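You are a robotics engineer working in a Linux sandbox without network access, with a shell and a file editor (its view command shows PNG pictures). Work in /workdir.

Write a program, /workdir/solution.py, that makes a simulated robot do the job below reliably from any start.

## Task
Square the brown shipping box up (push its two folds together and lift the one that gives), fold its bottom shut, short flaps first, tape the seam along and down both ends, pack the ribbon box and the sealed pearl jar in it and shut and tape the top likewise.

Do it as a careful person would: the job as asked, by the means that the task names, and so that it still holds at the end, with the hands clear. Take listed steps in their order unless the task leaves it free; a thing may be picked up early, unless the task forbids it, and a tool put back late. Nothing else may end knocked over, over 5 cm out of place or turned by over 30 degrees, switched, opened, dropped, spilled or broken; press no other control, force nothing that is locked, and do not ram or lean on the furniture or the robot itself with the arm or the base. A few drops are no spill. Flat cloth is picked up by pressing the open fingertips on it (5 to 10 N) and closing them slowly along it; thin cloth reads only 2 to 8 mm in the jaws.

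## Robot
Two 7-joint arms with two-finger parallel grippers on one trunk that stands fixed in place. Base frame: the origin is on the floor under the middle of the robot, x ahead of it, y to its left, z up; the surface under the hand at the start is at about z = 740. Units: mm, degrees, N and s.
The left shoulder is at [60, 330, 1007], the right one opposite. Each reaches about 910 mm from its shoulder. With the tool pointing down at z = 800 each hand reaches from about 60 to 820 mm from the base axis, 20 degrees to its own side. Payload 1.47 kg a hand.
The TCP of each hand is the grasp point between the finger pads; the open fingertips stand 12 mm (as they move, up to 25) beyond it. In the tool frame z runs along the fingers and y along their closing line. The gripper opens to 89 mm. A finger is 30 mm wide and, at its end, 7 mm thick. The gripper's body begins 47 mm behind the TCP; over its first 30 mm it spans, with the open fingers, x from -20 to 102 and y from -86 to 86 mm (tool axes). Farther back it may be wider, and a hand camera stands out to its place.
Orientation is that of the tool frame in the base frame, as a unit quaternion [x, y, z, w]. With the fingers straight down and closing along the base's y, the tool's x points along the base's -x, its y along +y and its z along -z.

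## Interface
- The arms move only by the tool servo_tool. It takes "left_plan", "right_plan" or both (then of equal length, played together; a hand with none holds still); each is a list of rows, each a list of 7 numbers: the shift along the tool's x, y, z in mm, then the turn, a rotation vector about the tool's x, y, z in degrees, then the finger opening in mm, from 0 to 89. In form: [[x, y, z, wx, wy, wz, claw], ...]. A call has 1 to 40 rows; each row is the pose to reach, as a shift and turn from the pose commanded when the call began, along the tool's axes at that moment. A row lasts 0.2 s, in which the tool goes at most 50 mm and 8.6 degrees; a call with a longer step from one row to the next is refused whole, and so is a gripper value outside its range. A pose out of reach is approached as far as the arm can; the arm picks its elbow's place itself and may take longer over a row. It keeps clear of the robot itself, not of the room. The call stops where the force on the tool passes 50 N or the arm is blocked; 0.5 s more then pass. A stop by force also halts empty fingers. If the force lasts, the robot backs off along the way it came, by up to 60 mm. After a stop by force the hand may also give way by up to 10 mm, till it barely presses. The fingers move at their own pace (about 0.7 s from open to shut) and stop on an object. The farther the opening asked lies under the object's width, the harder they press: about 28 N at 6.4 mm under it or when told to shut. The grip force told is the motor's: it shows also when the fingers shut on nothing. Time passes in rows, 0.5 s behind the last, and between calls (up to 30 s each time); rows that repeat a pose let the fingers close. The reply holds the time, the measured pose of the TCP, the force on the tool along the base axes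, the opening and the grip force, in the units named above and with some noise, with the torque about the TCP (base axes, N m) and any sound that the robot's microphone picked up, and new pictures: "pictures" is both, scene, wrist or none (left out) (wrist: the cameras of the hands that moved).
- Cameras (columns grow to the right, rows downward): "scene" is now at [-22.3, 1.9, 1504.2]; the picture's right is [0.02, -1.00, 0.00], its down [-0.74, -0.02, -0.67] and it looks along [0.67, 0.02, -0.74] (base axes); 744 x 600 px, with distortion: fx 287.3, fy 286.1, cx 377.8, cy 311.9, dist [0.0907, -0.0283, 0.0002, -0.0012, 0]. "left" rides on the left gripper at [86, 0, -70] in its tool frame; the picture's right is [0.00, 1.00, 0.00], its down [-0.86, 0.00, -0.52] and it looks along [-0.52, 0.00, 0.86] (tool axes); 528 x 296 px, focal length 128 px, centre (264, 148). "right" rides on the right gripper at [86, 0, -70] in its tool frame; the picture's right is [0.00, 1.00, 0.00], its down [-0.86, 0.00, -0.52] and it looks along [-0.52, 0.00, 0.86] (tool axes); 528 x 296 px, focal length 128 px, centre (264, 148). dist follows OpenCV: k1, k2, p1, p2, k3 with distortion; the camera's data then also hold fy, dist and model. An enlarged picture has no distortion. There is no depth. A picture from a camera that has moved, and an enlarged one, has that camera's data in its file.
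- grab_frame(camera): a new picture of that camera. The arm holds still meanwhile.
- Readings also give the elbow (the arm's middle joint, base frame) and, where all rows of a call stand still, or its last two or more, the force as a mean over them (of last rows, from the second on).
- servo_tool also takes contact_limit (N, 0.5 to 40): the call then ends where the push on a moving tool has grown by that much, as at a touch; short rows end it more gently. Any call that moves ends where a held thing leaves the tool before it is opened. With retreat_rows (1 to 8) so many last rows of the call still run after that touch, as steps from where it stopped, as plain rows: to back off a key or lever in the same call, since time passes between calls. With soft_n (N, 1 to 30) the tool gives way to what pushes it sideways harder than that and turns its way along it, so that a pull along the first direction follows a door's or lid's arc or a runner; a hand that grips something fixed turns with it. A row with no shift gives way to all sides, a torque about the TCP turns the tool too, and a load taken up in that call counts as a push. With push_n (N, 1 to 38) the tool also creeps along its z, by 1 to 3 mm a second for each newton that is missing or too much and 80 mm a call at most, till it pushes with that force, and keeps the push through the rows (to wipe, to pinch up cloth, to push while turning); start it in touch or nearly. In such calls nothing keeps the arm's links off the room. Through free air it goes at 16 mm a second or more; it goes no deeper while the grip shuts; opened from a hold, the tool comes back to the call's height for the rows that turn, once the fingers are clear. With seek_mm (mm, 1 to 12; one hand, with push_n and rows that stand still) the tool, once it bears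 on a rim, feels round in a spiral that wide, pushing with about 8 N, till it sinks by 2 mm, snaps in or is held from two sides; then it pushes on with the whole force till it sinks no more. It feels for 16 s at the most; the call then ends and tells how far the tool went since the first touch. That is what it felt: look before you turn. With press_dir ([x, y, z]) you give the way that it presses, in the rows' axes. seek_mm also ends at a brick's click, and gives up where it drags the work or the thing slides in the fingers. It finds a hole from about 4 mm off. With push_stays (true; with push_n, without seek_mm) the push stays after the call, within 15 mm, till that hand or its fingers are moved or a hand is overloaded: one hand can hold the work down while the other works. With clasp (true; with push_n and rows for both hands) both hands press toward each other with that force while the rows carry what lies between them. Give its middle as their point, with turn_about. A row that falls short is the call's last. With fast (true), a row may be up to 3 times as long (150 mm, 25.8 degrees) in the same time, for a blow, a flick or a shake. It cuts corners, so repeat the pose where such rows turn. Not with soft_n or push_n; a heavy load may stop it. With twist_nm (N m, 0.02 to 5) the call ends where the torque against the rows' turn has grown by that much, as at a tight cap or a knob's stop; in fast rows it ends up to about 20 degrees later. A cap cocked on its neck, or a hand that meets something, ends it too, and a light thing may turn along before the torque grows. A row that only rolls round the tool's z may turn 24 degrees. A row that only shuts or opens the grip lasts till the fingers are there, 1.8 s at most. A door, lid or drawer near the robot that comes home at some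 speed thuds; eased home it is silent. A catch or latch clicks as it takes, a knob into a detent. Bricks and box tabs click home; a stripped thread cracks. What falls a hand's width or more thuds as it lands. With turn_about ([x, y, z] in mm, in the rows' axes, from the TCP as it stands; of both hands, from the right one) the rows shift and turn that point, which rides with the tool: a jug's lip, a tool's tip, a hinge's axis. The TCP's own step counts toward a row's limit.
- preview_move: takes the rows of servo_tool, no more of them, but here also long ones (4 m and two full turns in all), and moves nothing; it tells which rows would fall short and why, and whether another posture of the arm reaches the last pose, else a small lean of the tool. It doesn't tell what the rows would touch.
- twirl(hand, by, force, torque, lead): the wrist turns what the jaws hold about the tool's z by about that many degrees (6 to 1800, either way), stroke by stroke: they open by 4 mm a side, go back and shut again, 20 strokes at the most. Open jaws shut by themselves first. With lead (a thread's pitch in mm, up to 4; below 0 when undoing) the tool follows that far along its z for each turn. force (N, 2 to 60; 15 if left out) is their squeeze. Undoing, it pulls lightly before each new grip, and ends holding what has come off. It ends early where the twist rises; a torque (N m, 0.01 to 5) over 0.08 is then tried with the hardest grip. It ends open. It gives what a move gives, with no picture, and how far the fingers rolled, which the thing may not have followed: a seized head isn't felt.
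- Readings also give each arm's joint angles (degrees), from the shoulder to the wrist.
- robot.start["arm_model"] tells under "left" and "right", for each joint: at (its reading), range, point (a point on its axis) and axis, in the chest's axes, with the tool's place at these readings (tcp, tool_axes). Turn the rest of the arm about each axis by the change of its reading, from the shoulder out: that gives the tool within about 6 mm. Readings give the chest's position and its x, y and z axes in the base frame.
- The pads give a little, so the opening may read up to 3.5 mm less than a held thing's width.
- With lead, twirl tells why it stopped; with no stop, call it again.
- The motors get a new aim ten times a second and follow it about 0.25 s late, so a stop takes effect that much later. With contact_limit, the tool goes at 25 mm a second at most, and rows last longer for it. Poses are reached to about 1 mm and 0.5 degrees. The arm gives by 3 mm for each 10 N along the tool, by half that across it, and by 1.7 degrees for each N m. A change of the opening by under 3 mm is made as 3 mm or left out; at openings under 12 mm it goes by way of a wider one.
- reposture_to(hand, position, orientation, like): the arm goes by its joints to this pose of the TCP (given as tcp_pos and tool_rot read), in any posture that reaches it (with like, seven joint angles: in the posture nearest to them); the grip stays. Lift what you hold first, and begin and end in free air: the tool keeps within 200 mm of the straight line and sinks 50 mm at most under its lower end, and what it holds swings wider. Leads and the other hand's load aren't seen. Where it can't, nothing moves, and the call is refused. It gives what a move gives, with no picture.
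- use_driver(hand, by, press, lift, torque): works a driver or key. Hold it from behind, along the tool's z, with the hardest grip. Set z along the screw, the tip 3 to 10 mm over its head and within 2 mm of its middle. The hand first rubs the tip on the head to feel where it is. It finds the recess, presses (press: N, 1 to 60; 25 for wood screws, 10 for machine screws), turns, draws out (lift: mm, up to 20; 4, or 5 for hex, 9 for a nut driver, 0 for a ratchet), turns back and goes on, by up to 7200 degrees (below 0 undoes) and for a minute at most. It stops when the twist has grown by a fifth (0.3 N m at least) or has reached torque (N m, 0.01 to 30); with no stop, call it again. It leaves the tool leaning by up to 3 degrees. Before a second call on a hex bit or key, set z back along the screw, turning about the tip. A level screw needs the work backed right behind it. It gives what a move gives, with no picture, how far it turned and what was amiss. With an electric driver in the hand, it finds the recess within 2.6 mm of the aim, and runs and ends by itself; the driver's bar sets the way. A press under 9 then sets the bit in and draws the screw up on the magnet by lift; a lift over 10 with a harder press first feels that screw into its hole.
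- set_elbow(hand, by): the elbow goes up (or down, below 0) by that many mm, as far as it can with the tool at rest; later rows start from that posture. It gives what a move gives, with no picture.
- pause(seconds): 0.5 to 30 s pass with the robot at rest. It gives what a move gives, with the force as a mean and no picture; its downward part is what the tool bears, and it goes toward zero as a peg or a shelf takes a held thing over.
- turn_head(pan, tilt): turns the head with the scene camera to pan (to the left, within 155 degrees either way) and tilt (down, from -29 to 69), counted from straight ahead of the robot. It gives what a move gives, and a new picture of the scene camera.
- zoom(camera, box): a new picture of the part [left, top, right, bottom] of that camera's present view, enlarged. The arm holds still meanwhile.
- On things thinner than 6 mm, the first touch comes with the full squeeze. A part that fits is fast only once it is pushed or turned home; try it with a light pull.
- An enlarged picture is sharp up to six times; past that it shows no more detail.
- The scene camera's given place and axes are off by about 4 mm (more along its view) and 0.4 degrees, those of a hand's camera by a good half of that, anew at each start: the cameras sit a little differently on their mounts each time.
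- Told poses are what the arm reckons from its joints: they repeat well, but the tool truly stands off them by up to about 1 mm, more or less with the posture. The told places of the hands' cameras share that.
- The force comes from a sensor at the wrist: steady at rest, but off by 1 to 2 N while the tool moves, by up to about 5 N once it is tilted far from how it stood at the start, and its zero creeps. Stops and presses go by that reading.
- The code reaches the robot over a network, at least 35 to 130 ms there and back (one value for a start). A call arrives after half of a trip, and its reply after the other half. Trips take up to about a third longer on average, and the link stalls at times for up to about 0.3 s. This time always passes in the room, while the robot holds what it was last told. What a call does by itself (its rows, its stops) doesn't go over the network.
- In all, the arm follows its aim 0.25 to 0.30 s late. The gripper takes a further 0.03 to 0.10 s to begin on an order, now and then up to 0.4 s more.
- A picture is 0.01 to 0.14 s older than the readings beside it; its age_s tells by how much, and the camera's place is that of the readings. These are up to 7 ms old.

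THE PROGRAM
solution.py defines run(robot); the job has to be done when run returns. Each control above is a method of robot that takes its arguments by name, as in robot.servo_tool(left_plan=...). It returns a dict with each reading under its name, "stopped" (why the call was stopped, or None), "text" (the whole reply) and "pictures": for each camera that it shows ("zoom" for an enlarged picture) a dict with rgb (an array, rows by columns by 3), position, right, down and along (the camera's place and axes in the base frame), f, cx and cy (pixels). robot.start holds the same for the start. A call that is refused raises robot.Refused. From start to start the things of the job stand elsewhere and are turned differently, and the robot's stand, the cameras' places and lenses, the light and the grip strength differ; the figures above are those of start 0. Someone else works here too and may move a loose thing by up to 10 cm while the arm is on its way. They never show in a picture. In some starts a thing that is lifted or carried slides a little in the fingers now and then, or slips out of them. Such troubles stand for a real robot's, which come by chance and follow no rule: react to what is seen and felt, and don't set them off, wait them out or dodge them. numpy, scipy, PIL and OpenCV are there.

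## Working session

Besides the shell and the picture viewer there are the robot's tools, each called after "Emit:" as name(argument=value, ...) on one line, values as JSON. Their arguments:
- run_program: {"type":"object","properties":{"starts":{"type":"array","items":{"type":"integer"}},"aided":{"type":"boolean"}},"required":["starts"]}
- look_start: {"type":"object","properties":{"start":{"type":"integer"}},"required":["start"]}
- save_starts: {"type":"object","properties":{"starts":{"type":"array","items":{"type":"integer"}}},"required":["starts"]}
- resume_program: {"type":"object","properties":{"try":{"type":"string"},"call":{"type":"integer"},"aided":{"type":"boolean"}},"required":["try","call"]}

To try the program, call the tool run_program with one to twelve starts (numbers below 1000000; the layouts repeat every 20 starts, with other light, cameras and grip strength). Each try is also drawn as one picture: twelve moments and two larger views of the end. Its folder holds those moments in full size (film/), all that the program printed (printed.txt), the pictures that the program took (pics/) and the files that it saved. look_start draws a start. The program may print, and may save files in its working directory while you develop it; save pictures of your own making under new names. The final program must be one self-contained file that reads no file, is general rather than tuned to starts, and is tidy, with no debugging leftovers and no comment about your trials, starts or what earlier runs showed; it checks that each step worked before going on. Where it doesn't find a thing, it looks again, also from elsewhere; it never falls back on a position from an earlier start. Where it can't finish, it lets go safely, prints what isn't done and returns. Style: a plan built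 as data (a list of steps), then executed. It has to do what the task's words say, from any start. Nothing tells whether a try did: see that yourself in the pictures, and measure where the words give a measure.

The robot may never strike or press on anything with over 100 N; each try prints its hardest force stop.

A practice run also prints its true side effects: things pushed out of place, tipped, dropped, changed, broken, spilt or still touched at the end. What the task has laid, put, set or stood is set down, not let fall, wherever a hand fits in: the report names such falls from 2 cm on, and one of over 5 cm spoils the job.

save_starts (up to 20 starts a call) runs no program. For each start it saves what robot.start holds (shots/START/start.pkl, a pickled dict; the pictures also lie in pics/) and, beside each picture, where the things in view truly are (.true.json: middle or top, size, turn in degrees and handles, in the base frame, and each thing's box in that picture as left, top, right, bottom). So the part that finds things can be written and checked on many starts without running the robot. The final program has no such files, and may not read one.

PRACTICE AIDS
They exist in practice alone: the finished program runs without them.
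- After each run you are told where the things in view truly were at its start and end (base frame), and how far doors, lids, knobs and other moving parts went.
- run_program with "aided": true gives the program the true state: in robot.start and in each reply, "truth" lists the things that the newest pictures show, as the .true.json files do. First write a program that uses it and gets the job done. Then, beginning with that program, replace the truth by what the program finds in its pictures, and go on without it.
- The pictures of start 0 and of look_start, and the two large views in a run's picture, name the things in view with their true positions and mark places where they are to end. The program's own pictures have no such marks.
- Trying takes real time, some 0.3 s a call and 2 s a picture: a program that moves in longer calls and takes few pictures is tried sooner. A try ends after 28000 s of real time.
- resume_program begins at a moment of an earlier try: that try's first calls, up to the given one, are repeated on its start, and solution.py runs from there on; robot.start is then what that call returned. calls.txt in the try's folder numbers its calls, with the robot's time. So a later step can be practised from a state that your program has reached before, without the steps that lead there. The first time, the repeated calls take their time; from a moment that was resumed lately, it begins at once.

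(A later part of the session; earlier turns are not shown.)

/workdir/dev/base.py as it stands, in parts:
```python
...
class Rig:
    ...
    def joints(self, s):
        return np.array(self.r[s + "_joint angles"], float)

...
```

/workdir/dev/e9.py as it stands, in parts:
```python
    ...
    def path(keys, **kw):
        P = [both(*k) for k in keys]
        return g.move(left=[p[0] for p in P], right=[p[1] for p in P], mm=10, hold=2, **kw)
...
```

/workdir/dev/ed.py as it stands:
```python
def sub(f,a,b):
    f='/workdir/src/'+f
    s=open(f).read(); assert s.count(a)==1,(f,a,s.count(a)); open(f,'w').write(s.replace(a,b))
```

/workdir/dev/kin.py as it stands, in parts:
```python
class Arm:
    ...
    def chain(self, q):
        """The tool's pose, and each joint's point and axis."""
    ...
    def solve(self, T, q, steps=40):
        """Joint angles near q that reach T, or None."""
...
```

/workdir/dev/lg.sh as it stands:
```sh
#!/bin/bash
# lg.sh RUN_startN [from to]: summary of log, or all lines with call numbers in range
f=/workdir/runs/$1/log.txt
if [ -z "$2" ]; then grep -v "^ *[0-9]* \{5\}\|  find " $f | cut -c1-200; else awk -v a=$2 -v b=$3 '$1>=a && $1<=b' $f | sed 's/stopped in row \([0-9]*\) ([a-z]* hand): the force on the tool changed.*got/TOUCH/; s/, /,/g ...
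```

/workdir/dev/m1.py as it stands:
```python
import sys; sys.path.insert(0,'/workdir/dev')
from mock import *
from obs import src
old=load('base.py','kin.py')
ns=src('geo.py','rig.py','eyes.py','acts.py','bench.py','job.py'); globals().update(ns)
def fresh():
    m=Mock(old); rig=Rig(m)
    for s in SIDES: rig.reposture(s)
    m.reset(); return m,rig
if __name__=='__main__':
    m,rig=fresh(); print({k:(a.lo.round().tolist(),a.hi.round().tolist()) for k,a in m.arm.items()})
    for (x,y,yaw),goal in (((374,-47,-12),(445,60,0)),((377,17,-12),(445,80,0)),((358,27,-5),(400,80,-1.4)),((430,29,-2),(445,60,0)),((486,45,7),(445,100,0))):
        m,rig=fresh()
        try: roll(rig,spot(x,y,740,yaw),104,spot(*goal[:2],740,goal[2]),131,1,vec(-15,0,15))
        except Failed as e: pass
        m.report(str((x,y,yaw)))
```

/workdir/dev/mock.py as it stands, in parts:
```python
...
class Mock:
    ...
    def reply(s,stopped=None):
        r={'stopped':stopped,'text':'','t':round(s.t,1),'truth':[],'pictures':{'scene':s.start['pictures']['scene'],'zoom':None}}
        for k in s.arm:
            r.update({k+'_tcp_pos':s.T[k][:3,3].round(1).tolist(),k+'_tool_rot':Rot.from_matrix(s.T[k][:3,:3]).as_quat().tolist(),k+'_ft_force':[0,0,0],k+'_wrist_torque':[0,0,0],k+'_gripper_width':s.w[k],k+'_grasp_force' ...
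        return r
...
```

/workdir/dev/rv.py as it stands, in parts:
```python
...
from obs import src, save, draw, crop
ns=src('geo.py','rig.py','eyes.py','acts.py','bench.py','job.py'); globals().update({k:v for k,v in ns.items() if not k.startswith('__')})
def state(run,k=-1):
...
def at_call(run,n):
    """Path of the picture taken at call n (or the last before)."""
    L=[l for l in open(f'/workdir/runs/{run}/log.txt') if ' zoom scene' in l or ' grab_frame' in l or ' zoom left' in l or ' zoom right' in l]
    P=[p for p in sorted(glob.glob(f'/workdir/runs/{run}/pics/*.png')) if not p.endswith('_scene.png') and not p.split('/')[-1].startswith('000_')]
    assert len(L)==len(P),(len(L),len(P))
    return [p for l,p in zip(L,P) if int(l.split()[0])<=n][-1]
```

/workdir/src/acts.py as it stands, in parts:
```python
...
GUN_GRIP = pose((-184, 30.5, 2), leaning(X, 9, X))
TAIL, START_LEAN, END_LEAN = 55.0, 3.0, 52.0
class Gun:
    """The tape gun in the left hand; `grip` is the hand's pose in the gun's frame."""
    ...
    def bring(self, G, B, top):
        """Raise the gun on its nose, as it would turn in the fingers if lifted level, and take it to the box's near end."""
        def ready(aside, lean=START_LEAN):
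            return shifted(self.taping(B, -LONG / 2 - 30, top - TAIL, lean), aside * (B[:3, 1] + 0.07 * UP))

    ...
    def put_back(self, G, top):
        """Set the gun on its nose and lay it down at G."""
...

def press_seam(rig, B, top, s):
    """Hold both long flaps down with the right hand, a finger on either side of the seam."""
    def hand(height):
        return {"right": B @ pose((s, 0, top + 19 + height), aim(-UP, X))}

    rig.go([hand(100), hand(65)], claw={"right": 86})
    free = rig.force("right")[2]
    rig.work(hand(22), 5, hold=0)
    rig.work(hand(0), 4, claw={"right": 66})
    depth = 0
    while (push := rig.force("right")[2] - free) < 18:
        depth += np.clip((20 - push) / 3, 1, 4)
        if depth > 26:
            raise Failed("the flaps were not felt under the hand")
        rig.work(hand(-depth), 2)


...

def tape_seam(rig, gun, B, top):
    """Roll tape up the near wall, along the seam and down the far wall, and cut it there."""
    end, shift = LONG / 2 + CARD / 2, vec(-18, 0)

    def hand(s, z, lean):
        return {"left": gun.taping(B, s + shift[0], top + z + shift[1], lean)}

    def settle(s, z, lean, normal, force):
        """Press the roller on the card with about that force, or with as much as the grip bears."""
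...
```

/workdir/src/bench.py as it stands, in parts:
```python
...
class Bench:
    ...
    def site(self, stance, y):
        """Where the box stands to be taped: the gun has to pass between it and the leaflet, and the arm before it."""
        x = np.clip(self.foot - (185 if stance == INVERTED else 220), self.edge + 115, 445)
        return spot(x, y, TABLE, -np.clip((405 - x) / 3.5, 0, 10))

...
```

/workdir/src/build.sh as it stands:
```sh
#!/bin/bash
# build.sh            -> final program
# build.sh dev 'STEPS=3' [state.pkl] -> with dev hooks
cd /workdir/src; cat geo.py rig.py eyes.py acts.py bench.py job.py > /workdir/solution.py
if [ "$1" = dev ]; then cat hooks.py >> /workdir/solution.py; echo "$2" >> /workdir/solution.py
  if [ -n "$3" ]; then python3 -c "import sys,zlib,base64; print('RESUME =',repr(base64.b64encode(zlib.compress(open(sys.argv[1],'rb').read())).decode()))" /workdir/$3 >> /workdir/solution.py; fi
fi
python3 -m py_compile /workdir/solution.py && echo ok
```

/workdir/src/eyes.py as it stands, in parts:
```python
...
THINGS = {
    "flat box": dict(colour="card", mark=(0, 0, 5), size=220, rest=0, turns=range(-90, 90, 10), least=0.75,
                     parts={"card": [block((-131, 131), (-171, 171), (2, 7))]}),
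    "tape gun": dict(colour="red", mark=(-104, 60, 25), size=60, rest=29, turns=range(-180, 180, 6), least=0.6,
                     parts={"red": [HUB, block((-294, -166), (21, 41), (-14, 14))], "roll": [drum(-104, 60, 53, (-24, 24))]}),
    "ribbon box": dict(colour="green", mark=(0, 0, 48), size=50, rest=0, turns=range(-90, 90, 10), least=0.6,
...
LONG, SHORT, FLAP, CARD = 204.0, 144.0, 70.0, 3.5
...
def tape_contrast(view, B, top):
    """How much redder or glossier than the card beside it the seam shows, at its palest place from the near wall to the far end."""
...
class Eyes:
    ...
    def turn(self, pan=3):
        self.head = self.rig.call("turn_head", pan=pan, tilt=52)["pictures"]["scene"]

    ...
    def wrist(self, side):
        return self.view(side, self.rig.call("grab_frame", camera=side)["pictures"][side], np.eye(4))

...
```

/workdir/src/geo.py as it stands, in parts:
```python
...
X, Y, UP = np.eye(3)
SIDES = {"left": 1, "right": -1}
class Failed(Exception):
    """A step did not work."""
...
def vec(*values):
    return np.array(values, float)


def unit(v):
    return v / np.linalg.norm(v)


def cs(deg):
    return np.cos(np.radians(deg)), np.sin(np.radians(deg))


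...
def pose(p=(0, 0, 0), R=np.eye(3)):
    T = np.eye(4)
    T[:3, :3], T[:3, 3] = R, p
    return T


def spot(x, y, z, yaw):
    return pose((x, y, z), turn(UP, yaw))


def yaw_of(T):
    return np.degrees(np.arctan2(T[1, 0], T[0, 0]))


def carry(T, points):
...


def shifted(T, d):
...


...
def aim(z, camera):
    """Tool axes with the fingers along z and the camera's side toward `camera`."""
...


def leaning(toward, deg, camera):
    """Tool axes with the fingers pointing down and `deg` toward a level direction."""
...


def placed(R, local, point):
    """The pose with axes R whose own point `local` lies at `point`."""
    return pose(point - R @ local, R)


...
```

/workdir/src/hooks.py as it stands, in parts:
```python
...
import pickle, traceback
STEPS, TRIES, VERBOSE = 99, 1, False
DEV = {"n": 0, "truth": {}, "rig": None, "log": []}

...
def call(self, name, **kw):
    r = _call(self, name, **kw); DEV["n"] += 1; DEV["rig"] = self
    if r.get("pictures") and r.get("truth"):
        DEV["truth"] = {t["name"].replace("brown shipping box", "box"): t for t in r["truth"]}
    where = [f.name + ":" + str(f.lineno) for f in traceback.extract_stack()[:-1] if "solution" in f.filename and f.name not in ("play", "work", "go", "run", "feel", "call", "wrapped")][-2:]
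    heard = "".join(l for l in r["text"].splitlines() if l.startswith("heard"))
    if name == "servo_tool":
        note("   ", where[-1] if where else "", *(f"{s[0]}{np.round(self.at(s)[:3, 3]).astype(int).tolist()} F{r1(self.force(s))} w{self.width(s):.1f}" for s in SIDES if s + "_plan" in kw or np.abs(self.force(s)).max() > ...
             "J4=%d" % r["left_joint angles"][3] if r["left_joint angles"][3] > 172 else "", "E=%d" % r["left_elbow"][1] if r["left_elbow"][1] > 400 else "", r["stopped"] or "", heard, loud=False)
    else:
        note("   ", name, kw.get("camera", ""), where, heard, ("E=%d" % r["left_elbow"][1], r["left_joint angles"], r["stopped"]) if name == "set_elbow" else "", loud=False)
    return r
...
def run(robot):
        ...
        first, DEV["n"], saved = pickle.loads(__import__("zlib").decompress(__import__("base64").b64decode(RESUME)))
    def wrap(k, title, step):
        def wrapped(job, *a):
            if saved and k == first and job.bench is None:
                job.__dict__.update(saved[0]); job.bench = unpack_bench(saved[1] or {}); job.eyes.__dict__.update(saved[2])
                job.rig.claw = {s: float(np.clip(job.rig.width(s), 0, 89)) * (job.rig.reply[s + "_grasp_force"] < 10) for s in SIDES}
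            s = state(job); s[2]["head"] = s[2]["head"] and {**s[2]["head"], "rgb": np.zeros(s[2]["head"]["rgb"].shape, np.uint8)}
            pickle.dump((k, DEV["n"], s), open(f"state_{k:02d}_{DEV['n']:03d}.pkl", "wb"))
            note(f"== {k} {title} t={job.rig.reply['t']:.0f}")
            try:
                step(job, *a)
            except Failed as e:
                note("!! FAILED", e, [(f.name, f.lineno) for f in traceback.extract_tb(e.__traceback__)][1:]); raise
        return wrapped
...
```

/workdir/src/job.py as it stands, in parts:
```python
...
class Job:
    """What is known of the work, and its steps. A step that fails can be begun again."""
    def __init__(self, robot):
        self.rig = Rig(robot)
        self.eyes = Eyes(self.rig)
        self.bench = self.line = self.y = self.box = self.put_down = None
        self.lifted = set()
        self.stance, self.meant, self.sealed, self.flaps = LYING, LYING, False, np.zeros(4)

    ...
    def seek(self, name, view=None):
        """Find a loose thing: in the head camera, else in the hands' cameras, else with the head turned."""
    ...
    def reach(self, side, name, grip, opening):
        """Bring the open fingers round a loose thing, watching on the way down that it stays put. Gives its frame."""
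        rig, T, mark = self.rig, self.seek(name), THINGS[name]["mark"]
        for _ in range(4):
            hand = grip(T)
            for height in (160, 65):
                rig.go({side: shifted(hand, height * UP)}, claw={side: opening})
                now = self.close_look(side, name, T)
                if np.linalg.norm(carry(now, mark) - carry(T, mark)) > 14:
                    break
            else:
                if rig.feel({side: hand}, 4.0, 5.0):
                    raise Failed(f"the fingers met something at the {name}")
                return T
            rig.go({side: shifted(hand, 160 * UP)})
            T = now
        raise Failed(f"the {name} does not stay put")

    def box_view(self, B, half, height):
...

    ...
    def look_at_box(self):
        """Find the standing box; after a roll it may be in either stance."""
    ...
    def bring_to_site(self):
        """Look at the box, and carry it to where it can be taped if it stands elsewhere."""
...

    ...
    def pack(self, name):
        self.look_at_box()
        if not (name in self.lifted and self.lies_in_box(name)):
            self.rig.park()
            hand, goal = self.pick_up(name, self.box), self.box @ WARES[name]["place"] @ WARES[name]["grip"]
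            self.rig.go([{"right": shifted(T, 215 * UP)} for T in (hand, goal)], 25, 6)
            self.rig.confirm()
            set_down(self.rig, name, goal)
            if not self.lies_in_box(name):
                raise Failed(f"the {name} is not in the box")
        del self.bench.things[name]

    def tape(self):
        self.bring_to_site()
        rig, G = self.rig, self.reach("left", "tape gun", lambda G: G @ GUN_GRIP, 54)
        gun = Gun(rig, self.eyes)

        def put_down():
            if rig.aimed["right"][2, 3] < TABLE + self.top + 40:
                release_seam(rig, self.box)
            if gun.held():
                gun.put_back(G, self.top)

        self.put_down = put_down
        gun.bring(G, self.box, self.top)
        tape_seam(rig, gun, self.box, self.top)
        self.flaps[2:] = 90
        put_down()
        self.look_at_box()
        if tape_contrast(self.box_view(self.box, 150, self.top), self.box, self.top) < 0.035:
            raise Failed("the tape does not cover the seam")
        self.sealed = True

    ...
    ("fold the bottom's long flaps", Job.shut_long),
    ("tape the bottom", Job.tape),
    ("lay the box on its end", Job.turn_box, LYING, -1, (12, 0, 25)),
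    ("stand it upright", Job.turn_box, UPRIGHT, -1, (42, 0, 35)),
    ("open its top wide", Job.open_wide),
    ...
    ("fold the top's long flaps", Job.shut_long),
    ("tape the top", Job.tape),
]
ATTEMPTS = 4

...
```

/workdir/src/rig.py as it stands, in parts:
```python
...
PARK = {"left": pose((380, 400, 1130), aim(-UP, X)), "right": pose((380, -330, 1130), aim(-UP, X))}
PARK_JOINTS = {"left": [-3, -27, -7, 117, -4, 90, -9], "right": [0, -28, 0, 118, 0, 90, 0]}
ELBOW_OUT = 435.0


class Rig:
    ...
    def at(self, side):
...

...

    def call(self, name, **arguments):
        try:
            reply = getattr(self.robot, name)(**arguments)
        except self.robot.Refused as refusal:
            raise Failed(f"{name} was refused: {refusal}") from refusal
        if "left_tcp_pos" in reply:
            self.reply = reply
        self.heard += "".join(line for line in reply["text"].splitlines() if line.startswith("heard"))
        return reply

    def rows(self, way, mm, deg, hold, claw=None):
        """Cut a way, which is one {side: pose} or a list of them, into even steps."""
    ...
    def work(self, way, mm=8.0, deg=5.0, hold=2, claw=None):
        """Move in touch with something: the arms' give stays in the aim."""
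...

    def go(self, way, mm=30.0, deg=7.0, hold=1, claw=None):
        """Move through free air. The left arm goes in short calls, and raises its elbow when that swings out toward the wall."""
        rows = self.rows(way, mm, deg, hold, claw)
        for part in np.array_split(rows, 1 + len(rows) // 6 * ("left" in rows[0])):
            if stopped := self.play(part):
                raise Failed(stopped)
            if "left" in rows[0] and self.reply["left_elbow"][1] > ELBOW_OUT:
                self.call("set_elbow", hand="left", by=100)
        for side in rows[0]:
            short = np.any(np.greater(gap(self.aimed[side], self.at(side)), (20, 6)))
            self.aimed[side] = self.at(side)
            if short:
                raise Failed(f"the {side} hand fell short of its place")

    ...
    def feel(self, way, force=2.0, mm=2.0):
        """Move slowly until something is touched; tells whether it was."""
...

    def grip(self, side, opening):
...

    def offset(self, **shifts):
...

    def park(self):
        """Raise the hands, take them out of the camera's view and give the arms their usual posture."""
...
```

```bash
cd /workdir && grep -h "set_elbow" runs/051_*/log.txt | cut -c1-150 | sed 's/  */ /g'; dev/lg.sh 051_start27 112 140 | grep -v "slip\|zoom\|grab" | cut -c1-110;  grep -h "release_seam:791" runs/051_start2[79]/log.txt | cut -c1-160| sed 's/  */ /g'; grep -c "J4=" runs/051_*/log.txt | tr '\n' ' '
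```

```text
 2 set_elbow ['get_ready:1096'] ('E=394', [52.9, -21.6, -26.5, 115.7, -9.6, 83.9, -150.7], None)
 51 set_elbow ['roll:569', 'approach:178'] ('E=369', [13.7, -27.3, -21.1, 155.6, 73.9, 60.8, -83.1], None)
 2 set_elbow ['get_ready:1096'] ('E=408', [36.4, -31.3, -17.9, 124.0, -9.3, 86.1, -158.3], None)
 51 set_elbow ['roll:569', 'approach:178'] ('E=372', [14.6, -29.4, -19.1, 157.4, 82.2, 50.3, -82.8], None)
 2 set_elbow ['get_ready:1096'] ('E=404', [60.6, -20.3, -42.6, 111.0, -13.7, 84.4, -158.8], None)
 64 set_elbow ['roll:569', 'approach:178'] ('E=389', [15.6, -45.1, -14.7, 168.1, 87.2, 37.3, -77.1], None)
 203 set_elbow ['put_down:1230', 'put_back:764'] ('E=456', [-17.7, 67.2, -109.8, -3.4, 173.0, 167.3, 70.2], None)
 93 set_elbow ['roll:569', 'approach:178'] ('E=362', [6.2, -26.0, -27.3, 153.7, 66.2, 66.8, -84.0], None)
 2 set_elbow ['get_ready:1096'] ('E=423', [45.1, -31.2, -23.6, 122.7, -12.0, 86.4, -154.6], None)
 68 set_elbow ['roll:569', 'approach:178'] ('E=262', [-34.3, -33.9, 0.3, 147.7, 51.5, 83.1, -69.7], None)
 49 set_elbow ['roll:569', 'approach:178'] ('E=434', [31.2, -46.4, -16.1, 159.8, 45.7, 36.8, -34.9], None)
 51 set_elbow ['roll:569', 'approach:178'] ('E=431', [48.5, -32.6, -22.2, 158.5, 96.4, 31.8, -85.9], None)
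 2 set_elbow ['get_ready:1096'] ('E=398', [50.7, -21.4, -32.5, 114.3, -11.4, 84.2, -158.7], None)
 52 set_elbow ['roll:569', 'approach:178'] ('E=364', [10.3, -27.5, -19.8, 156.0, 74.0, 61.5, -83.8], None)
 2 set_elbow ['get_ready:1096'] ('E=378', [25.3, -28.6, -9.4, 123.2, -4.4, 84.8, -162.3], None)
 67 set_elbow ['roll:569', 'approach:178'] ('E=313', [-16.6, -28.4, -11.5, 156.9, 64.7, 79.5, -87.0], None)
 79 set_elbow ['roll:569', 'approach:178'] ('E=321', [-6.1, -41.4, -9.4, 153.3, 48.7, 64.3, -53.2], None)
 112 reach:1040 l[417,434,1006] F[-0.1,-0.1,-0.1] w53.8 
 113 reach:1040 l[439,455,930] F[0.1,0.0,-0.2] w53.8 
 114 find tape gun ([607.9,373.7],-16) ('err',[-0.7,1.4],(-0.2))
 115 reach:1040 l[440,454,836] F[0.2,0.0,-0.2] w53.8 
 116 find tape gun ([608.1,373.1],-16) ('err',[-0.5,0.7],(-0.3))
 117 reach:1045 l[439,454,771] F[0.2,0.0,-0.2] w53.8 
 118 grip:186 l[439,454,771] F[-1.3,-0.3,2.7] w21.8 
 120 bring:744 l[432,456,927] F[-2.0,-0.2,-3.4] w21.8 
 122 bring:746 l[402,417,983] F[-1.8,-0.6,-3.0] w21.8 
 123 bring:746 l[356,359,1020] F[-1.8,-0.4,-2.4] w21.8 
 124 bring:746 l[318,311,1050] F[-1.7,-0.4,-2.6] w21.8 
 125 bring:746 l[288,272,1076] F[-1.4,0.1,-2.5] w21.8 
 126 bring:748 l[370,273,1048] F[-2.5,0.1,-2.4] w21.8 
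 127 bring:748 l[436,272,1026] F[-1.6,-0.3,-2.7] w21.8 
 128 bring:748 l[435,272,1026] F[-1.9,-0.1,-2.6] w21.8 
 129 bring:748 l[353,273,1054] F[-1.8,-0.4,-2.9] w21.8 
 130 bring:748 l[288,274,1078] F[-1.7,0.1,-3.3] w21.8 
 131 bring:748 l[289,274,1078] F[-1.5,-0.1,-2.7] w21.8 
 134 bring:754 l[287,181,1073] F[-1.7,0.2,-2.7] w21.8 
 135 bring:754 l[287,125,1070] F[-1.4,0.2,-2.9] w21.8 
 137 bring:756 l[287,124,1069] F[-1.6,-0.1,-2.9] w21.8 
 138 press_seam:778 r[464,119,1015] F[-0.3,0.1,-0.2] w85.4 
 139 press_seam:780 r[465,119,976] F[-0.2,0.5,0.4] w85.4 
 140 press_seam:781 r[465,120,961] F[-0.2,-0.1,8.5] w67.5 
 161 release_seam:791 l[353, 123, 1135] F[-2.7, -0.5, 8.0] w21.8 r[464, 119, 986] F[-0.1, 0.0, -0.2] w79.6 
 195 release_seam:791 r[384, 120, 963] F[-0.6, 0.1, -0.2] w79.6 
 201 release_seam:791 r[462, 98, 986] F[-0.2, 0.3, -0.3] w79.6 
 240 release_seam:791 l[628, 101, 1163] F[0.5, 0.4, -5.3] w21.8 r[383, 98, 990] F[-0.1, -0.2, -0.4] w79.6 
 447 release_seam:791 l[354, 107, 1064] F[-0.7, -0.1, 5.6] w21.8 r[462, 103, 918] F[-0.4, -0.2, -0.8] w78.4 
 481 release_seam:791 l[630, 100, 1100] F[0.8, -0.1, -5.3] w21.8 r[384, 105, 922] F[0.0, -0.3, -0.7] w81.1 
runs/051_start20/log.txt:0 runs/051_start24/log.txt:0 runs/051_start26/log.txt:0 runs/051_start27/log.txt:0 runs/051_start29/log.txt:0 runs/051_start32/log.txt:0 runs/051_start36/log.txt:11 runs/051_start37/log.txt:0 runs/051_start38/log.txt:0 runs/051_start39/log.txt:0 runs/051_start41/log.txt:5 runs/051_start55/log.txt:8 
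```

```bash
cd /workdir && cat > /tmp/e.py <<'EOF'
from ed import sub
sub('geo.py', '''def placed(R, local, point):''', '''def unwound(A, B):
    """The way between two poses of a hand that points down, on which its camera never faces the robot."""
    return [A, pose((A[:3, 3] + B[:3, 3]) / 2, aim(-UP, vec(*cs((yaw_of(A) + yaw_of(B)) / 2), 0))), B]


def placed(R, local, point):''')
sub('job.py', '''            rig.go({side: shifted(hand, 160 * UP)})
            T = now
''', '''            T = now
            rig.go([{side: shifted(H, 160 * UP)} for H in unwound(hand, grip(T))])
''')
sub('job.py', '''for T in (hand, goal)], 25, 6)''', '''for T in unwound(hand, goal)], 25, 6)''')
sub('hooks.py', '''r["stopped"] or "", heard, loud=False)''', '''r["stopped"] or "", heard, "|", *(np.round(r[s + "_joint angles"]).astype(int).tolist() + ["e"] + np.round(r[s + "_elbow"]).astype(int).tolist() for s in SIDES if s + "_plan" in kw), loud=False)''')
EOF
dev/py /tmp/e.py; cat > dev/lg.sh <<'EOF'
#!/bin/bash
# lg.sh RUN_startN [from to [j]]: summary of log, or all lines with call numbers in range (j: with joints)
f=/workdir/runs/$1/log.txt
if [ -z "$2" ]; then grep -v "^ *[0-9]* \{5\}\|  find " $f | cut -c1-200; else awk -v a=$2 -v b=$3 '$1>=a && $1<=b' $f | sed "s/stopped in row \([0-9]*\) ([a-z]* hand): the force on the tool changed.*got/TOUCH/; s/, /,/g; s/  */ /g; s/,'e',/ e /g" | if [ -z "$4" ]; then sed 's/|.*//'; else sed 's/F\[[^]]*\] w[0-9.]*//g'; fi | cut -c1-190; fi
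EOF
ls runs/051_start27/state_05* runs/051_start55/state_13*; src/build.sh dev 'STEPS=6;TRIES=1;VERBOSE=False' $(ls runs/051_start27/state_05* | head -1)
```

```text
runs/051_start27/state_05_107.pkl
runs/051_start27/state_05_205.pkl
runs/051_start27/state_05_209.pkl
runs/051_start27/state_05_213.pkl
runs/051_start55/state_13_374.pkl
runs/051_start55/state_13_418.pkl
runs/051_start55/state_13_459.pkl
runs/051_start55/state_13_500.pkl
ok
```

Emit:
resume_program(try="051_start27", call=107, aided=true)

```text
start 27: the program ran to its end; ended at 393 s after 114 calls; force stops 0; side effects: none; picture: runs/052_start27/film.png
truly, at the start (base frame, mm): brown shipping box middle [378.0, 149.0, 742.0], turned -12.0 degrees; ribbon box middle [707.0, -98.0, 764.0], turned 5.0 degrees; brown shipping box inside top [366.0, 95.0, 813.0], turned -12.0 degrees; sealed pearl jar middle [415.0, -107.0, 771.0], turned 12.0 degrees; brown shipping box back top flap middle [535.0, 214.0, 751.0], turned to 0.0 degrees (shut 90.0, open 0.0); brown shipping box front top flap middle [398.0, 243.0, 742.0], turned to 0.0 degrees (shut 90.0, open 0.0); brown shipping box left top flap middle [368.0, 245.0, 748.0], turned to 0.0 degrees (shut 90.0, open 0.0); brown shipping box back wall middle [515.0, 120.0, 751.0], turned to 178.0 degrees (shut 90.0, open 0.0); brown shipping box left wall middle [348.0, 155.0, 748.0], turned to 2.0 degrees (shut 90.0, open 0.0); red tape gun middle [486.0, 460.0, 769.0], turned -16.0 degrees; upper foot middle [450.0, -565.0, 753.0], turned -2.0 degrees; lower foot middle [450.0, -755.0, 753.0], turned -90.0 degrees; swift spindle middle [415.0, -467.0, 790.0], turned 90.0 degrees; bearing ring middle [475.0, -467.0, 768.0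], turned 90.0 degrees; bearing ring middle [535.0, -467.0, 768.0], turned 90.0 degrees; yarn peg middle [495.0, -415.0, 789.0], turned 90.0 degrees
truly, at the end (base frame, mm): brown shipping box middle [448.0, 193.0, 871.0], turned 179.0 degrees; ribbon box middle [707.0, -98.0, 764.0], turned 5.0 degrees; brown shipping box inside top [447.0, 121.0, 926.0], turned 179.0 degrees; sealed pearl jar middle [415.0, -107.0, 771.0], turned 12.0 degrees; brown shipping box front bottom flap middle [448.0, 157.0, 932.0], turned to 90.5 degrees (shut 90.0, open 0.0); yarn peg middle [395.0, -415.0, 789.0], turned 90.0 degrees; brown shipping box right bottom flap middle [377.0, 121.0, 924.0], turned to 96.2 degrees (shut 90.0, open 0.0); yarn peg middle [445.0, -415.0, 789.0], turned 90.0 degrees; yarn peg middle [495.0, -415.0, 789.0], turned 90.0 degrees; brown shipping box left bottom flap middle [510.0, 121.0, 925.0], turned to 95.4 degrees (shut 90.0, open 0.0); swift spindle middle [415.0, -467.0, 790.0], turned 90.0 degrees; brown shipping box back bottom flap middle [440.0, 85.0, 932.0], turned to 90.5 degrees (shut 90.0, open 0.0); brown shipping box right wall middle [342.0, 123.0, 871.0], turned to 87.2 degrees (shut 90.0, open 0.0); yarn peg middle [545.0, -415.0, 789.0], turned 90.0 degrees; red tape gun middle [490.0, 459.0, 769.0], turned -16.0 degrees; bearing ring middle [475.0, -467.0, 768.0], turned 90.0 degrees
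truly, parts that move: brown shipping box back top flap turns from 90 (shut) to 0 (open) degrees: 0 at the start, -2.8 to 0.6 on the way, -0.1 at the end; brown shipping box front top flap turns from 90 (shut) to 0 (open) degrees: 0 at the start, -0.2 to 3.4 on the way, 0.9 at the end; brown shipping box left top flap turns from 90 (shut) to 0 (open) degrees: 0 at the start, 0 to 0.4 on the way, 0.4 at the end; brown shipping box back wall turns from 90 (shut) to 0 (open) degrees: 178 at the start, 45 to 178 on the way, 92.8 at the end; brown shipping box left wall turns from 90 (shut) to 0 (open) degrees: 2 at the start, 2 to 135 on the way, 87.2 at the end; brown shipping box back bottom flap turns from 90 (shut) to 0 (open) degrees: 0 at the start, 0 to 90.6 on the way, 90.5 at the end; brown shipping box left bottom flap turns from 90 (shut) to 0 (open) degrees: 0 at the start, 0 to 167.4 on the way, 95.4 at the end; brown shipping box right bottom flap turns from 90 (shut) to 0 (open) degrees: -0 at the start, -0.1 to 166.2 on the way, 96.2 at the end
The box is packed and taped.
```

```bash
cd /workdir; dev/lg.sh 052_start27 105 230 j | grep "|" | awk 'NR%4==1 || /release_seam|put_back/' | sed 's/tape_seam/ts/; s/release_seam/rs/' | cut -c1-135; dev/lg.sh 052_start27 | grep elbow; grep set_elbow runs/052_start27/log.txt | cut -c1-160
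```

```text
 108 park:199 l[441,193,1083]  r[439,47,1084]  | [29,-21,-26,125,32,74,-6 e 19,379,1298] [19,-7,15,117,44,54,14 e 69,-313,1304]
 115 reach:1045 l[440,453,836]  | [27,-6,-47,148,1,29,-38 e 80,363,1302]
 122 bring:751 l[401,418,983]  | [30,35,-55,90,9,122,-29 e 249,271,1229]
 126 bring:753 l[370,272,1048]  | [57,39,-103,131,67,144,53 e 198,210,1241]
 130 bring:753 l[288,274,1076]  | [74,42,-130,143,55,147,24 e 145,178,1248]
 137 bring:761 l[286,125,1069]  | [99,74,-136,161,94,154,57 e 53,57,1125]
 141 press_seam:792 r[464,121,958]  | [28,30,27,82,-14,72,57 e 212,-223,1239]
 145 press_seam:792 r[464,121,950]  | [28,29,27,84,-14,70,57 e 212,-224,1240]
 149 settle:817 l[300,123,1070]  r[464,122,950]  | [98,72,-134,159,96,153,58 e 58,59,1131]
 153 settle:817 l[310,122,1069]  r[465,122,950]  heard: rip | [97,71,-132,157,96,152,58 e 65,62,1137]
 157 settle:817 l[312,122,1135]  r[465,122,950]  | [98,69,-141,150,98,153,66 e 58,69,1151]
 161 ts:845 l[354,122,1134]  r[465,122,950]  heard: rip | [94,64,-133,145,103,149,65 e 81,79,1166]
 162 rs:796 l[354,122,1134]  r[464,119,986]  | [28,29,27,78,-13,76,56 e 209,-222,1241]
 163 rs:797 l[354,122,1134]  r[462,-52,1006]  | [12,2,23,108,-1,70,37 e 116,-297,1298]
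 165 ts:849 l[493,121,1136]  heard: rip,rip | [73,51,-107,117,110,139,81 e 172,137,1204]
 170 settle:817 l[664,117,1083]  | [28,60,-66,66,125,130,127 e 316,250,1137]
 174 press_seam:785 r[384,120,976]  | [26,18,33,95,-10,69,62 e 168,-245,1271]
 178 press_seam:792 r[384,122,952]  | [27,20,32,98,-11,66,62 e 172,-242,1268]
 182 round_edge:829 l[666,117,1082]  r[384,123,952]  | [27,60,-65,65,125,130,128 e 318,254,1134]
 186 round_edge:829 l[678,116,1081]  r[384,123,952]  | [24,62,-64,60,126,128,130 e 325,264,1126]
 190 round_edge:829 l[685,117,1072]  r[384,123,952]  | [23,64,-65,58,129,128,128 e 330,266,1115]
 194 settle:817 l[680,118,1035]  r[384,123,952]  | [25,65,-65,63,127,128,122 e 329,255,1110]
 198 ts:865 l[674,117,1038]  r[384,123,952]  | [30,64,-69,68,126,128,111 e 320,239,1119]
 201 rs:796 r[384,120,982]  | [26,18,32,94,-10,71,61 e 167,-245,1271]
 202 rs:797 r[382,-50,1002]  | [14,-10,25,121,5,68,37 e 50,-310,1304]
 206 put_back:769 l[480,210,1184]  | [64,42,-111,111,99,143,69 e 185,187,1236]
 207 put_back:769 l[466,276,1141]  | [34,44,-87,84,78,158,35 e 260,258,1215]
 208 put_back:769 l[454,340,1092]  | [21,51,-76,60,48,159,-4 e 299,292,1180]
 209 put_back:769 l[438,405,1055]  | [32,46,-71,70,18,137,-39 e 277,255,1197]
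 210 put_back:769 l[426,456,1019]  | [48,38,-75,92,3,110,-50 e 224,222,1231]
 212 put_back:771 l[428,458,969]  | [49,40,-74,98,7,103,-49 e 229,214,1223]
 213 put_back:771 l[430,457,944]  | [48,41,-72,100,8,100,-48 e 233,212,1218]
 214 put_back:772 l[428,457,922]  TOUCH | [48,42,-70,103,9,97,-47 e 236,210,1215]
 215 put_back:773 l[439,455,773]  | [38,12,-52,149,65,19,-90 e 157,308,1288]
 216 grip:191 l[439,455,773]  | [38,12,-52,149,65,19,-90 e 157,308,1288]
 217 put_back:775 l[438,455,871]  | [23,-17,-46,152,-5,28,-36 e 26,386,1297]
```

```bash
cd /workdir && cat dev/kin.py | head -50; cat dev/m3.py | head -40
```

```text
class Arm:
    """Kinematics of one arm, in the base frame."""

    def __init__(self, start, side):
        m = start["arm_model"][side]
        axes = np.array(start["chest axes"], float).T
        origin = np.array(start["chest position"], float)
        self.at = np.array(m["at"], float)
        self.lo, self.hi = np.array(m["range"], float).T
        self.point = np.array(m["point"], float) @ axes.T + origin
        self.axis = np.array([unit(axes @ a) for a in m["axis"]])
        self.tool = pose(axes @ m["tcp"] + origin, axes @ Rot.from_matrix(np.array(m["tool_axes"], float).T).as_matrix())
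        self.skew = np.array([np.cross(np.eye(3), a) for a in self.axis])

    def chain(self, q):
        """The tool's pose, and each joint's point and axis."""
        a = np.radians(q - self.at)[:, None, None]
        turns = np.eye(3) + np.sin(a) * self.skew + (1 - np.cos(a)) * self.skew @ self.skew
        R, t = np.eye(3), np.zeros(3)
        points, axes = np.empty((7, 3)), np.empty((7, 3))
        for i in range(7):
            points[i], axes[i] = R @ self.point[i] + t, R @ self.axis[i]
            R = R @ turns[i]
            t = points[i] - R @ self.point[i]
        return pose(t, R) @ self.tool, points, axes

    def margin(self, q):
        return float(np.minimum(q - self.lo, self.hi - q).min())

    def solve(self, T, q, steps=40):
        """Joint angles near q that reach T, or None."""
        q = np.array(q, float)
        for _ in range(steps):
            F, points, axes = self.chain(q)
            err = np.r_[(T[:3, 3] - F[:3, 3]) / 300, Rot.from_matrix(T[:3, :3] @ F[:3, :3].T).as_rotvec()]
            if np.abs(err).max() < 2e-3:
                return q
            J = np.vstack([np.cross(axes, F[:3, 3] - points).T / 300, axes.T])
            dq = np.degrees(J.T @ np.linalg.solve(J @ J.T + 1e-3 * np.eye(6), err))
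            q = np.clip(q + dq * min(1, 20 / np.abs(dq).max()), self.lo, self.hi)
        return None
from m1 import *
def tr(f,*a):
    try: f(*a)
    except Failed as e: return
def fake(rig):
    rig.n=0
    def force(side):
        rig.n+=1; return vec(0,SIDES[side]*rig.n*2,rig.n*3)
    rig.force=force
def one(tag,f,*a):
    m,rig=fresh(); fake(rig); tr(f,rig,*a); m.hist['right']=[]; m.report(tag)
if __name__=='__main__':
    m,rig=fresh(); print(m.reply()['left_elbow'], m.arm['left'].chain(m.q['left'])[1].round())
    S=lambda x,y,w: spot(x,y,740,w)
    one('17 roll',roll,S(389,-90,-2),104,S(445,60,0),131,1,vec(-15,0,15))
    one('35 roll',roll,S(415,81,0),104,S(420,80,0),131,1,vec(-15,0,15))
    one('15 roll',roll,S(420,57,0),104,S(420,60,0),131,1,vec(-15,0,15))
    one('6 roll',roll,S(434,-74,0),104,S(445,60,0),131,1,vec(-15,0,15))
    one('12 roll',roll,S(482,-111,0),104,S(445,60,0),131,1,vec(-15,0,15))
    one('carry',roll,S(347,-72,0),104,S(420,80,0),104,0,vec(0,0,15))
    one('roll2',roll,S(445,60,0),131,S(445,60,0),104,-1,vec(12,0,25))
    one('roll3',roll,S(445,60,0),104,S(445,60,0),64,-1,vec(42,0,35))
    one('square',square,S(430,0,0),0)
    one('square',square,S(430,120,0),0)
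    one('short',fold_short,S(445,60,0),195)
    one('long',fold_long,S(445,60,0),195,-25)
    one('raise',raise_long,S(445,60,0),128,-60)
```

```bash
cd /workdir && cat > dev/sw.py <<'EOF'
from m1 import *
m,rig=fresh(); A=m.arm['left']; AR=m.arm['right']
def family(A,T,q0,step=4,n=60):
    """self-motion manifold through q0"""
    out=[]
    for sg in (1,-1):
        q=A.solve(T,q0,300); prev=None; br=[]
        if q is None: return []
        for _ in range(n):
            F,p,a=A.chain(q); J=np.vstack([np.cross(a,F[:3,3]-p).T/300,a.T]); v=np.linalg.svd(J)[2][-1]
            v=v*np.sign(v@prev) if prev is not None else v*sg*np.sign(v[0]); prev=v
            q2=q+step*v
            if (q2<A.lo).any() or (q2>A.hi).any(): break
            q=A.solve(T,q2,50)
            if q is None: break
            br.append(q)
        out=br[::-1] if sg==1 else out+br
    return out
def taping(B,s,z,lean): return B@pose((s,0,z),turn(Y,lean)@np.column_stack([-UP,-X,Y]))@GUN_GRIP
if __name__=='__main__':
  print(A.lo.round(),A.hi.round())
  A.hi[3]=200
  for tag,T,q0 in (('ready0 445/120 top195',taping(spot(445,120,740,0),-132,140,3),[99,74,-136,161,94,154,57]),
                 ('ready0 386/60 top128',taping(spot(386,60,740,-5),-132,73,3),[99,74,-136,161,94,154,57]),
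                 ('far 445/120',taping(spot(445,120,740,0),100,200,52),[23,64,-65,58,129,128,128])):
    print(tag,T[:3,3].round())
    for q in family(A,T,q0,6,70)[::7]:
        p=A.chain(q)[1]; print('  ',q.round().astype(int).tolist(),'e',p[3].round().astype(int).tolist())
EOF
dev/py dev/sw.py
```

```text
[-175. -116. -175.   -3. -175.  -95. -175.] [175. 118. 175. 181. 175. 178. 175.]
ready0 445/120 top195 [ 292.  122. 1065.]
   [163, 43, -174, 164, 79, 99, 59] e [-91, 278, 1258]
   [134, 49, -153, 163, 85, 118, 57] e [-55, 178, 1235]
   [109, 63, -137, 163, 94, 142, 56] e [13, 87, 1172]
   [90, 85, -128, 166, 115, 168, 68] e [101, 41, 1064]
   [86, 94, -122, 170, 146, 176, 91] e [126, 40, 1015]
ready0 386/60 top128 [234.  75. 998.]
   [173, 46, -169, 176, 87, 93, 52] e [-111, 299, 1248]
   [147, 54, -146, 176, 94, 113, 52] e [-103, 191, 1213]
   [127, 72, -129, 177, 106, 138, 56] e [-70, 92, 1131]
   [117, 91, -115, 180, 134, 158, 74] e [-30, 47, 1021]
   [116, 99, -101, 183, 167, 163, 94] e [-20, 46, 969]
far 445/120 [ 671.  122. 1077.]
   [36, 83, -96, 78, 174, 140, 146] e [325, 201, 1048]
   [35, 67, -79, 76, 143, 134, 130] e [314, 215, 1111]
   [26, 51, -53, 74, 113, 120, 120] e [301, 260, 1167]
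   [10, 42, -23, 73, 93, 107, 117] e [292, 309, 1192]
   [-9, 40, 8, 73, 76, 95, 118] e [287, 359, 1197]
   [-27, 45, 38, 75, 59, 83, 122] e [286, 410, 1183]
   [-40, 58, 65, 76, 37, 72, 131] e [289, 461, 1145]
   [-45, 75, 86, 78, 10, 65, 144] e [297, 495, 1080]
   [-43, 93, 105, 78, -19, 66, 160] e [308, 495, 1004]
   [-35, 109, 127, 76, -45, 76, 173] e [319, 461, 939]
```

```bash
cd /workdir && cat > /tmp/t.py <<'EOF'
from sw import *
A.hi[3]=200
def j4(T):
    q=A.solve(T,[-17,-43,6,164,79,99,59],300)
    F=family(A,T,q,6,12); q=max(F,key=lambda q:A.chain(q)[1][3][2]); return q[3]
def row(x,yaw,top,s,lean):
    out=[]
    for y in (0,60,100,140):
        B=spot(x,y,740,yaw)
        out.append((round(max(j4(shifted(taping(B,s,top-55,lean),a*(B[:3,1]+.07*UP))) for a in (0,40,80,120))),round(j4(taping(B,-115.5,top-55,3)))))
    print(x,yaw,top,s,lean,out)
row(386,-5.5,128,-132,3); row(365,-10,128,-132,3); row(405,0,128,-132,3); row(400,-1.4,195,-132,3)
print()
row(386,-10,128,-128,7); row(365,-13,128,-128,7); row(405,-5,128,-128,7); row(425,0,128,-128,7); row(400,-6,195,-128,7); row(360,-13,128,-128,7)
EOF
dev/py /tmp/t.py; grep -h "J4=" runs/051_start36/log.txt runs/051_start41/log.txt | awk '{print $2,$3,$4,$5,$NF}' | cut -c1-60 | uniq -w 10 | head; grep -h "J4=" runs/051_start36/log.txt | grep -o "J4=1.." | tr '\n' ' '
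```

```text
386 -5.5 128 -132 3 [(174, 169), (175, 172), (174, 171), (171, 168)]
365 -10 128 -132 3 [(174, 170), (175, 172), (173, 171), (170, 167)]
405 0 128 -132 3 [(176, 168), (176, 173), (176, 173), (174, 171)]
400 -1.4 195 -132 3 [(171, 165), (172, 169), (172, 169), (169, 166)]

386 -10 128 -128 7 [(166, 166), (167, 168), (166, 167), (163, 164)]
365 -13 128 -128 7 [(167, 168), (168, 169), (167, 167), (164, 164)]
405 -5 128 -128 7 [(167, 166), (168, 169), (167, 168), (165, 166)]
425 0 128 -128 7 [(168, 164), (168, 169), (168, 169), (167, 167)]
400 -6 195 -128 7 [(163, 163), (164, 165), (164, 164), (161, 162)]
360 -13 128 -128 7 [(168, 169), (169, 170), (168, 168), (164, 165)]
bring:754 l[207, 169, 997] J4=173
bring:756 l[207, 169, 997] J4=173
press_seam:778 r[384, 141, 953] J4=173
reach:1045 l[300, 195, 852] got
reach:1040 l[293, 203, 839] J4=173
reach:1045 l[293, 203, 838] got
reach:1040 l[297, 199, 849] J4=173
reach:1045 l[297, 199, 850] got
J4=173 J4=173 J4=173 J4=173 J4=173 J4=173 J4=173 J4=173 J4=173 J4=173 J4=173 
```

```bash
cd /workdir && cat > /tmp/e.py <<'EOF'
from ed import sub
sub('rig.py', '''ELBOW_OUT = 435.0
''', '''SHOULDER, WRIST = vec(60, 330, 1007), vec(0, 0, -220)      # the left shoulder; the wrist in the tool frame
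''')
sub('rig.py', '''        """Move through free air. The left arm goes in short calls, and raises its elbow when that swings out toward the wall."""''',
 '''        """Move through free air. The left arm goes in short calls and keeps its elbow up, off the wall and off the right arm."""''')
sub('rig.py', '''            if "left" in rows[0] and self.reply["left_elbow"][1] > ELBOW_OUT:
                self.call("set_elbow", hand="left", by=100)
''', '''            if "left" in rows[0] and abs(self.elbow_swing()) > 70:
                self.call("set_elbow", hand="left", by=150)
''')
sub('rig.py', '''    def call(self, name, **arguments):''', '''    def elbow_swing(self):
        """How far the left elbow stands beside the upright plane through its shoulder and wrist."""
        return (self.reply["left_elbow"] - SHOULDER) @ unit(np.cross(UP, carry(self.at("left"), WRIST) - SHOULDER))

    def call(self, name, **arguments):''')
sub('bench.py', '-np.clip((405 - x) / 3.5, 0, 10))', '-np.clip((425 - x) / 4, 0, 13))')
sub('acts.py', '''        def ready(aside, lean=START_LEAN):
            return shifted(self.taping(B, -LONG / 2 - 30, top - TAIL, lean)''', '''        def ready(aside, lean=START_LEAN + 4):
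            return shifted(self.taping(B, -LONG / 2 - 26, top - TAIL, lean)''')
sub('hooks.py', '''("E=%d" % r["left_elbow"][1], r["left_joint angles"], r["stopped"])''', '''("E=%d" % r["left_elbow"][1], round(self.elbow_swing()), np.round(r["left_joint angles"]).astype(int).tolist(), r["stopped"])''')
EOF
dev/py /tmp/e.py
python3 - <<'EOF'
import cv2,glob,numpy as np
ims=[]
for run,n in (('051_start41',None),('051_start29',None)):
    import sys; sys.path.insert(0,'/workdir/dev')
    from rv import at_call
    L=[l for l in open(f'/workdir/runs/{run}/log.txt')]
    k=[i for i,l in enumerate(L) if 'FAILED' in l][0]
    print(''.join(x[:150]+'\n' for x in L[k-3:k]))
    n=[int(l.split()[0]) for l in L[k:] if 'find tape gun' in l][0]
    ims.append(cv2.imread(at_call(run,n)))
cv2.imwrite('/workdir/pics/t.png',cv2.resize(np.hstack(ims),None,fx=.7,fy=.7,interpolation=cv2.INTER_AREA))
EOF
```

```text
 387   slip [-1.4, 0.9, 1.1, -0.2] seen [-1.8, 2.2, -3.6] grip 20.2 22.0

 388     bring:746 l[399, 439, 965] F[0.7, -0.2, -3.2] w22.0    

 389     bring:746 l[338, 378, 981] F[0.4, -0.5, 0.6] w0.0   stopped in row 5 (left hand): the held thing left the tool; the commanded pose is now the

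 145     grip:186 l[497, 362, 771] F[0.0, 0.4, 0.0] w21.8    

 146     grab_frame left ['__init__:695', 'wrist:475']  

 147     bring:744 l[471, 365, 839] F[0.7, -0.2, 0.3] w0.0   stopped in row 7 (left hand): the held thing left the tool; the commanded pose is now the
```

View /workdir/pics/t.png

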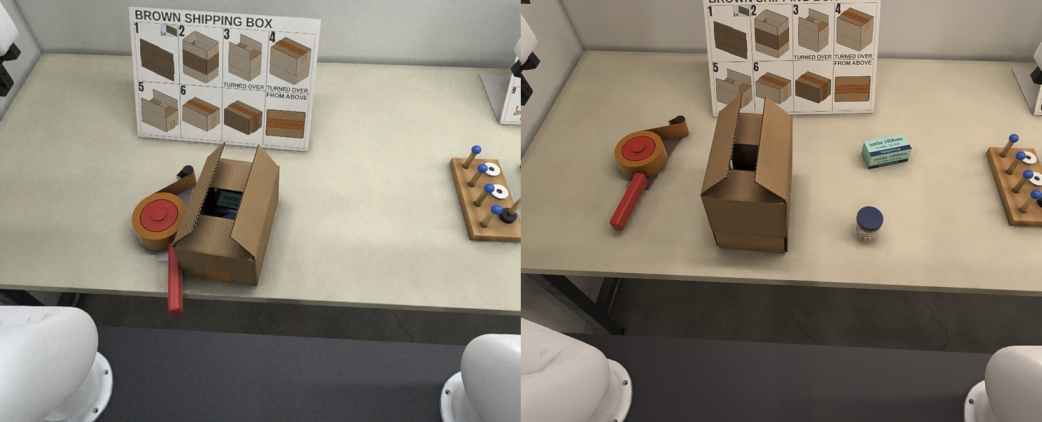

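```bash
cd /workdir && cat > /tmp/e.py <<'EOF'
from ed import sub
sub('acts.py', '''def press_seam(rig, B, top, s):''', '''def slide_gun(rig, way):
    """Press the left fingers on the gun's hub and slide that through these points."""
    def hand(point, height):
        return {"left": placed(leaning(-Y, 12, Y), (0, 0, 23), point + height * UP)}

    rig.go([{"left": pose(PARK["left"][:3, 3], aim(-UP, Y))}, hand(way[0], 190), hand(way[0], 50)], claw={"left": 50})
    if not rig.feel(hand(way[0], -10), 3.0):
        raise Failed("the gun was not felt under the fingers")
    height = (rig.at("left") - hand(way[0], 0)["left"])[2, 3]
    if height > 12:
        raise Failed("the fingers met something over the gun")
    rig.work([hand(point, height - 3) for point in way])
    rig.go(rig.offset(left=150 * UP))


def press_seam(rig, B, top, s):''')
sub('job.py', '''    def tape(self):
        self.bring_to_site()
        rig, G = self.rig, self.reach("left", "tape gun", lambda G: G @ GUN_GRIP, 54)
        gun = Gun(rig, self.eyes)
''', '''    def tidy_gun(self):
        """If the gun has slipped out or could not be taken, slide it away from the box and back to its place."""
        mark = THINGS["tape gun"]["mark"]
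        for _ in range(3 * self.gun_astray):
            self.rig.park()
            hub, home = carry(self.seek("tape gun"), mark), carry(self.bench.things["tape gun"], mark)
            if np.linalg.norm(hub - home) < 35:
                self.gun_astray = False
                return
            if hub[1] < self.box[1, 3]:
                raise Failed("the gun lies beyond the box")
            slide_gun(self.rig, [hub, vec(hub[0], (hub[1] + home[1]) / 2, hub[2]), home])
        if self.gun_astray:
            raise Failed("the gun does not come back to its place")

    def seam_taped(self):
        self.look_at_box()
        return tape_contrast(self.box_view(self.box, 150, self.top), self.box, self.top) > 0.035

    def tape(self):
        if not (self.flaps.min() > 75 and self.seam_taped()):
            self.use_gun()
            if not self.seam_taped():
                raise Failed("the tape does not cover the seam")
        self.sealed = True

    def use_gun(self):
        self.tidy_gun()
        self.bring_to_site()
        self.gun_astray = True
        rig, G = self.rig, self.reach("left", "tape gun", lambda G: G @ GUN_GRIP, 54)
        gun, self.bench.things["tape gun"] = Gun(rig, self.eyes), G
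''')
sub('job.py', '''                gun.put_back(G, self.top)
''', '''                gun.put_back(G, self.top)
                self.gun_astray = False
''')
sub('job.py', '''        put_down()
        self.look_at_box()
        if tape_contrast(self.box_view(self.box, 150, self.top), self.box, self.top) < 0.035:
            raise Failed("the tape does not cover the seam")
        self.sealed = True
''', '''        put_down()
''')
sub('job.py', '''        self.lifted = set()
''', '''        self.lifted, self.gun_astray = set(), False
''')
sub('job.py', '''    ("tape the bottom", Job.tape),
''', '''    ("tape the bottom", Job.tape),
    ("have the gun in its place", Job.tidy_gun),
''')
sub('job.py', '''    ("tape the top", Job.tape),
''', '''    ("tape the top", Job.tape),
    ("have the gun in its place", Job.tidy_gun),
''')
EOF
dev/py /tmp/e.py; ls runs/051_start41/state_13*; sed -n '/def lies_in_box/,/^    # ---- steps/p' src/job.py | head -3; grep -n "flaps\[" src/job.py
```

```text
runs/051_start41/state_13_372.pkl
runs/051_start41/state_13_392.pkl
runs/051_start41/state_13_402.pkl
runs/051_start41/state_13_412.pkl
    def lies_in_box(self, name):
        """Look into the open box with the right hand's camera."""
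        self.rig.go({"right": self.box @ pose((-80, 0, 290), aim(-UP, X))})
84:                self.meant, self.flaps[2:] = self.stance, flaps[2:]
172:        self.flaps[:2] = 90
176:        if self.flaps[2:].min() < -22:
177:            raise_long(self.rig, self.box, self.top, self.flaps[2:].min() - 5)
178:            self.flaps[2:] = 5
181:        self.flaps[2:] = 48
184:        if self.flaps[2:].min() > -22:
189:        self.flaps[2:] = -57
191:        if self.flaps[2:].max() > -38:
271:        self.flaps[2:] = 90
```

```bash
cd /workdir && cat > /tmp/e.py <<'EOF'
from ed import sub
sub('hooks.py', '''STEPS, TRIES, VERBOSE = 99, 1, False
''', '''STEPS, TRIES, VERBOSE, FIRST, PATCH = 99, 1, False, None, {}
''')
sub('hooks.py', '''    def wrap(k, title, step):''', '''        first = FIRST or first; saved[0].update(PATCH)
    def wrap(k, title, step):''')
EOF
dev/py /tmp/e.py; src/build.sh dev 'STEPS=99;TRIES=3;FIRST=14;PATCH={"gun_astray":True}' runs/051_start41/state_13_392.pkl
```

```text
ok
```

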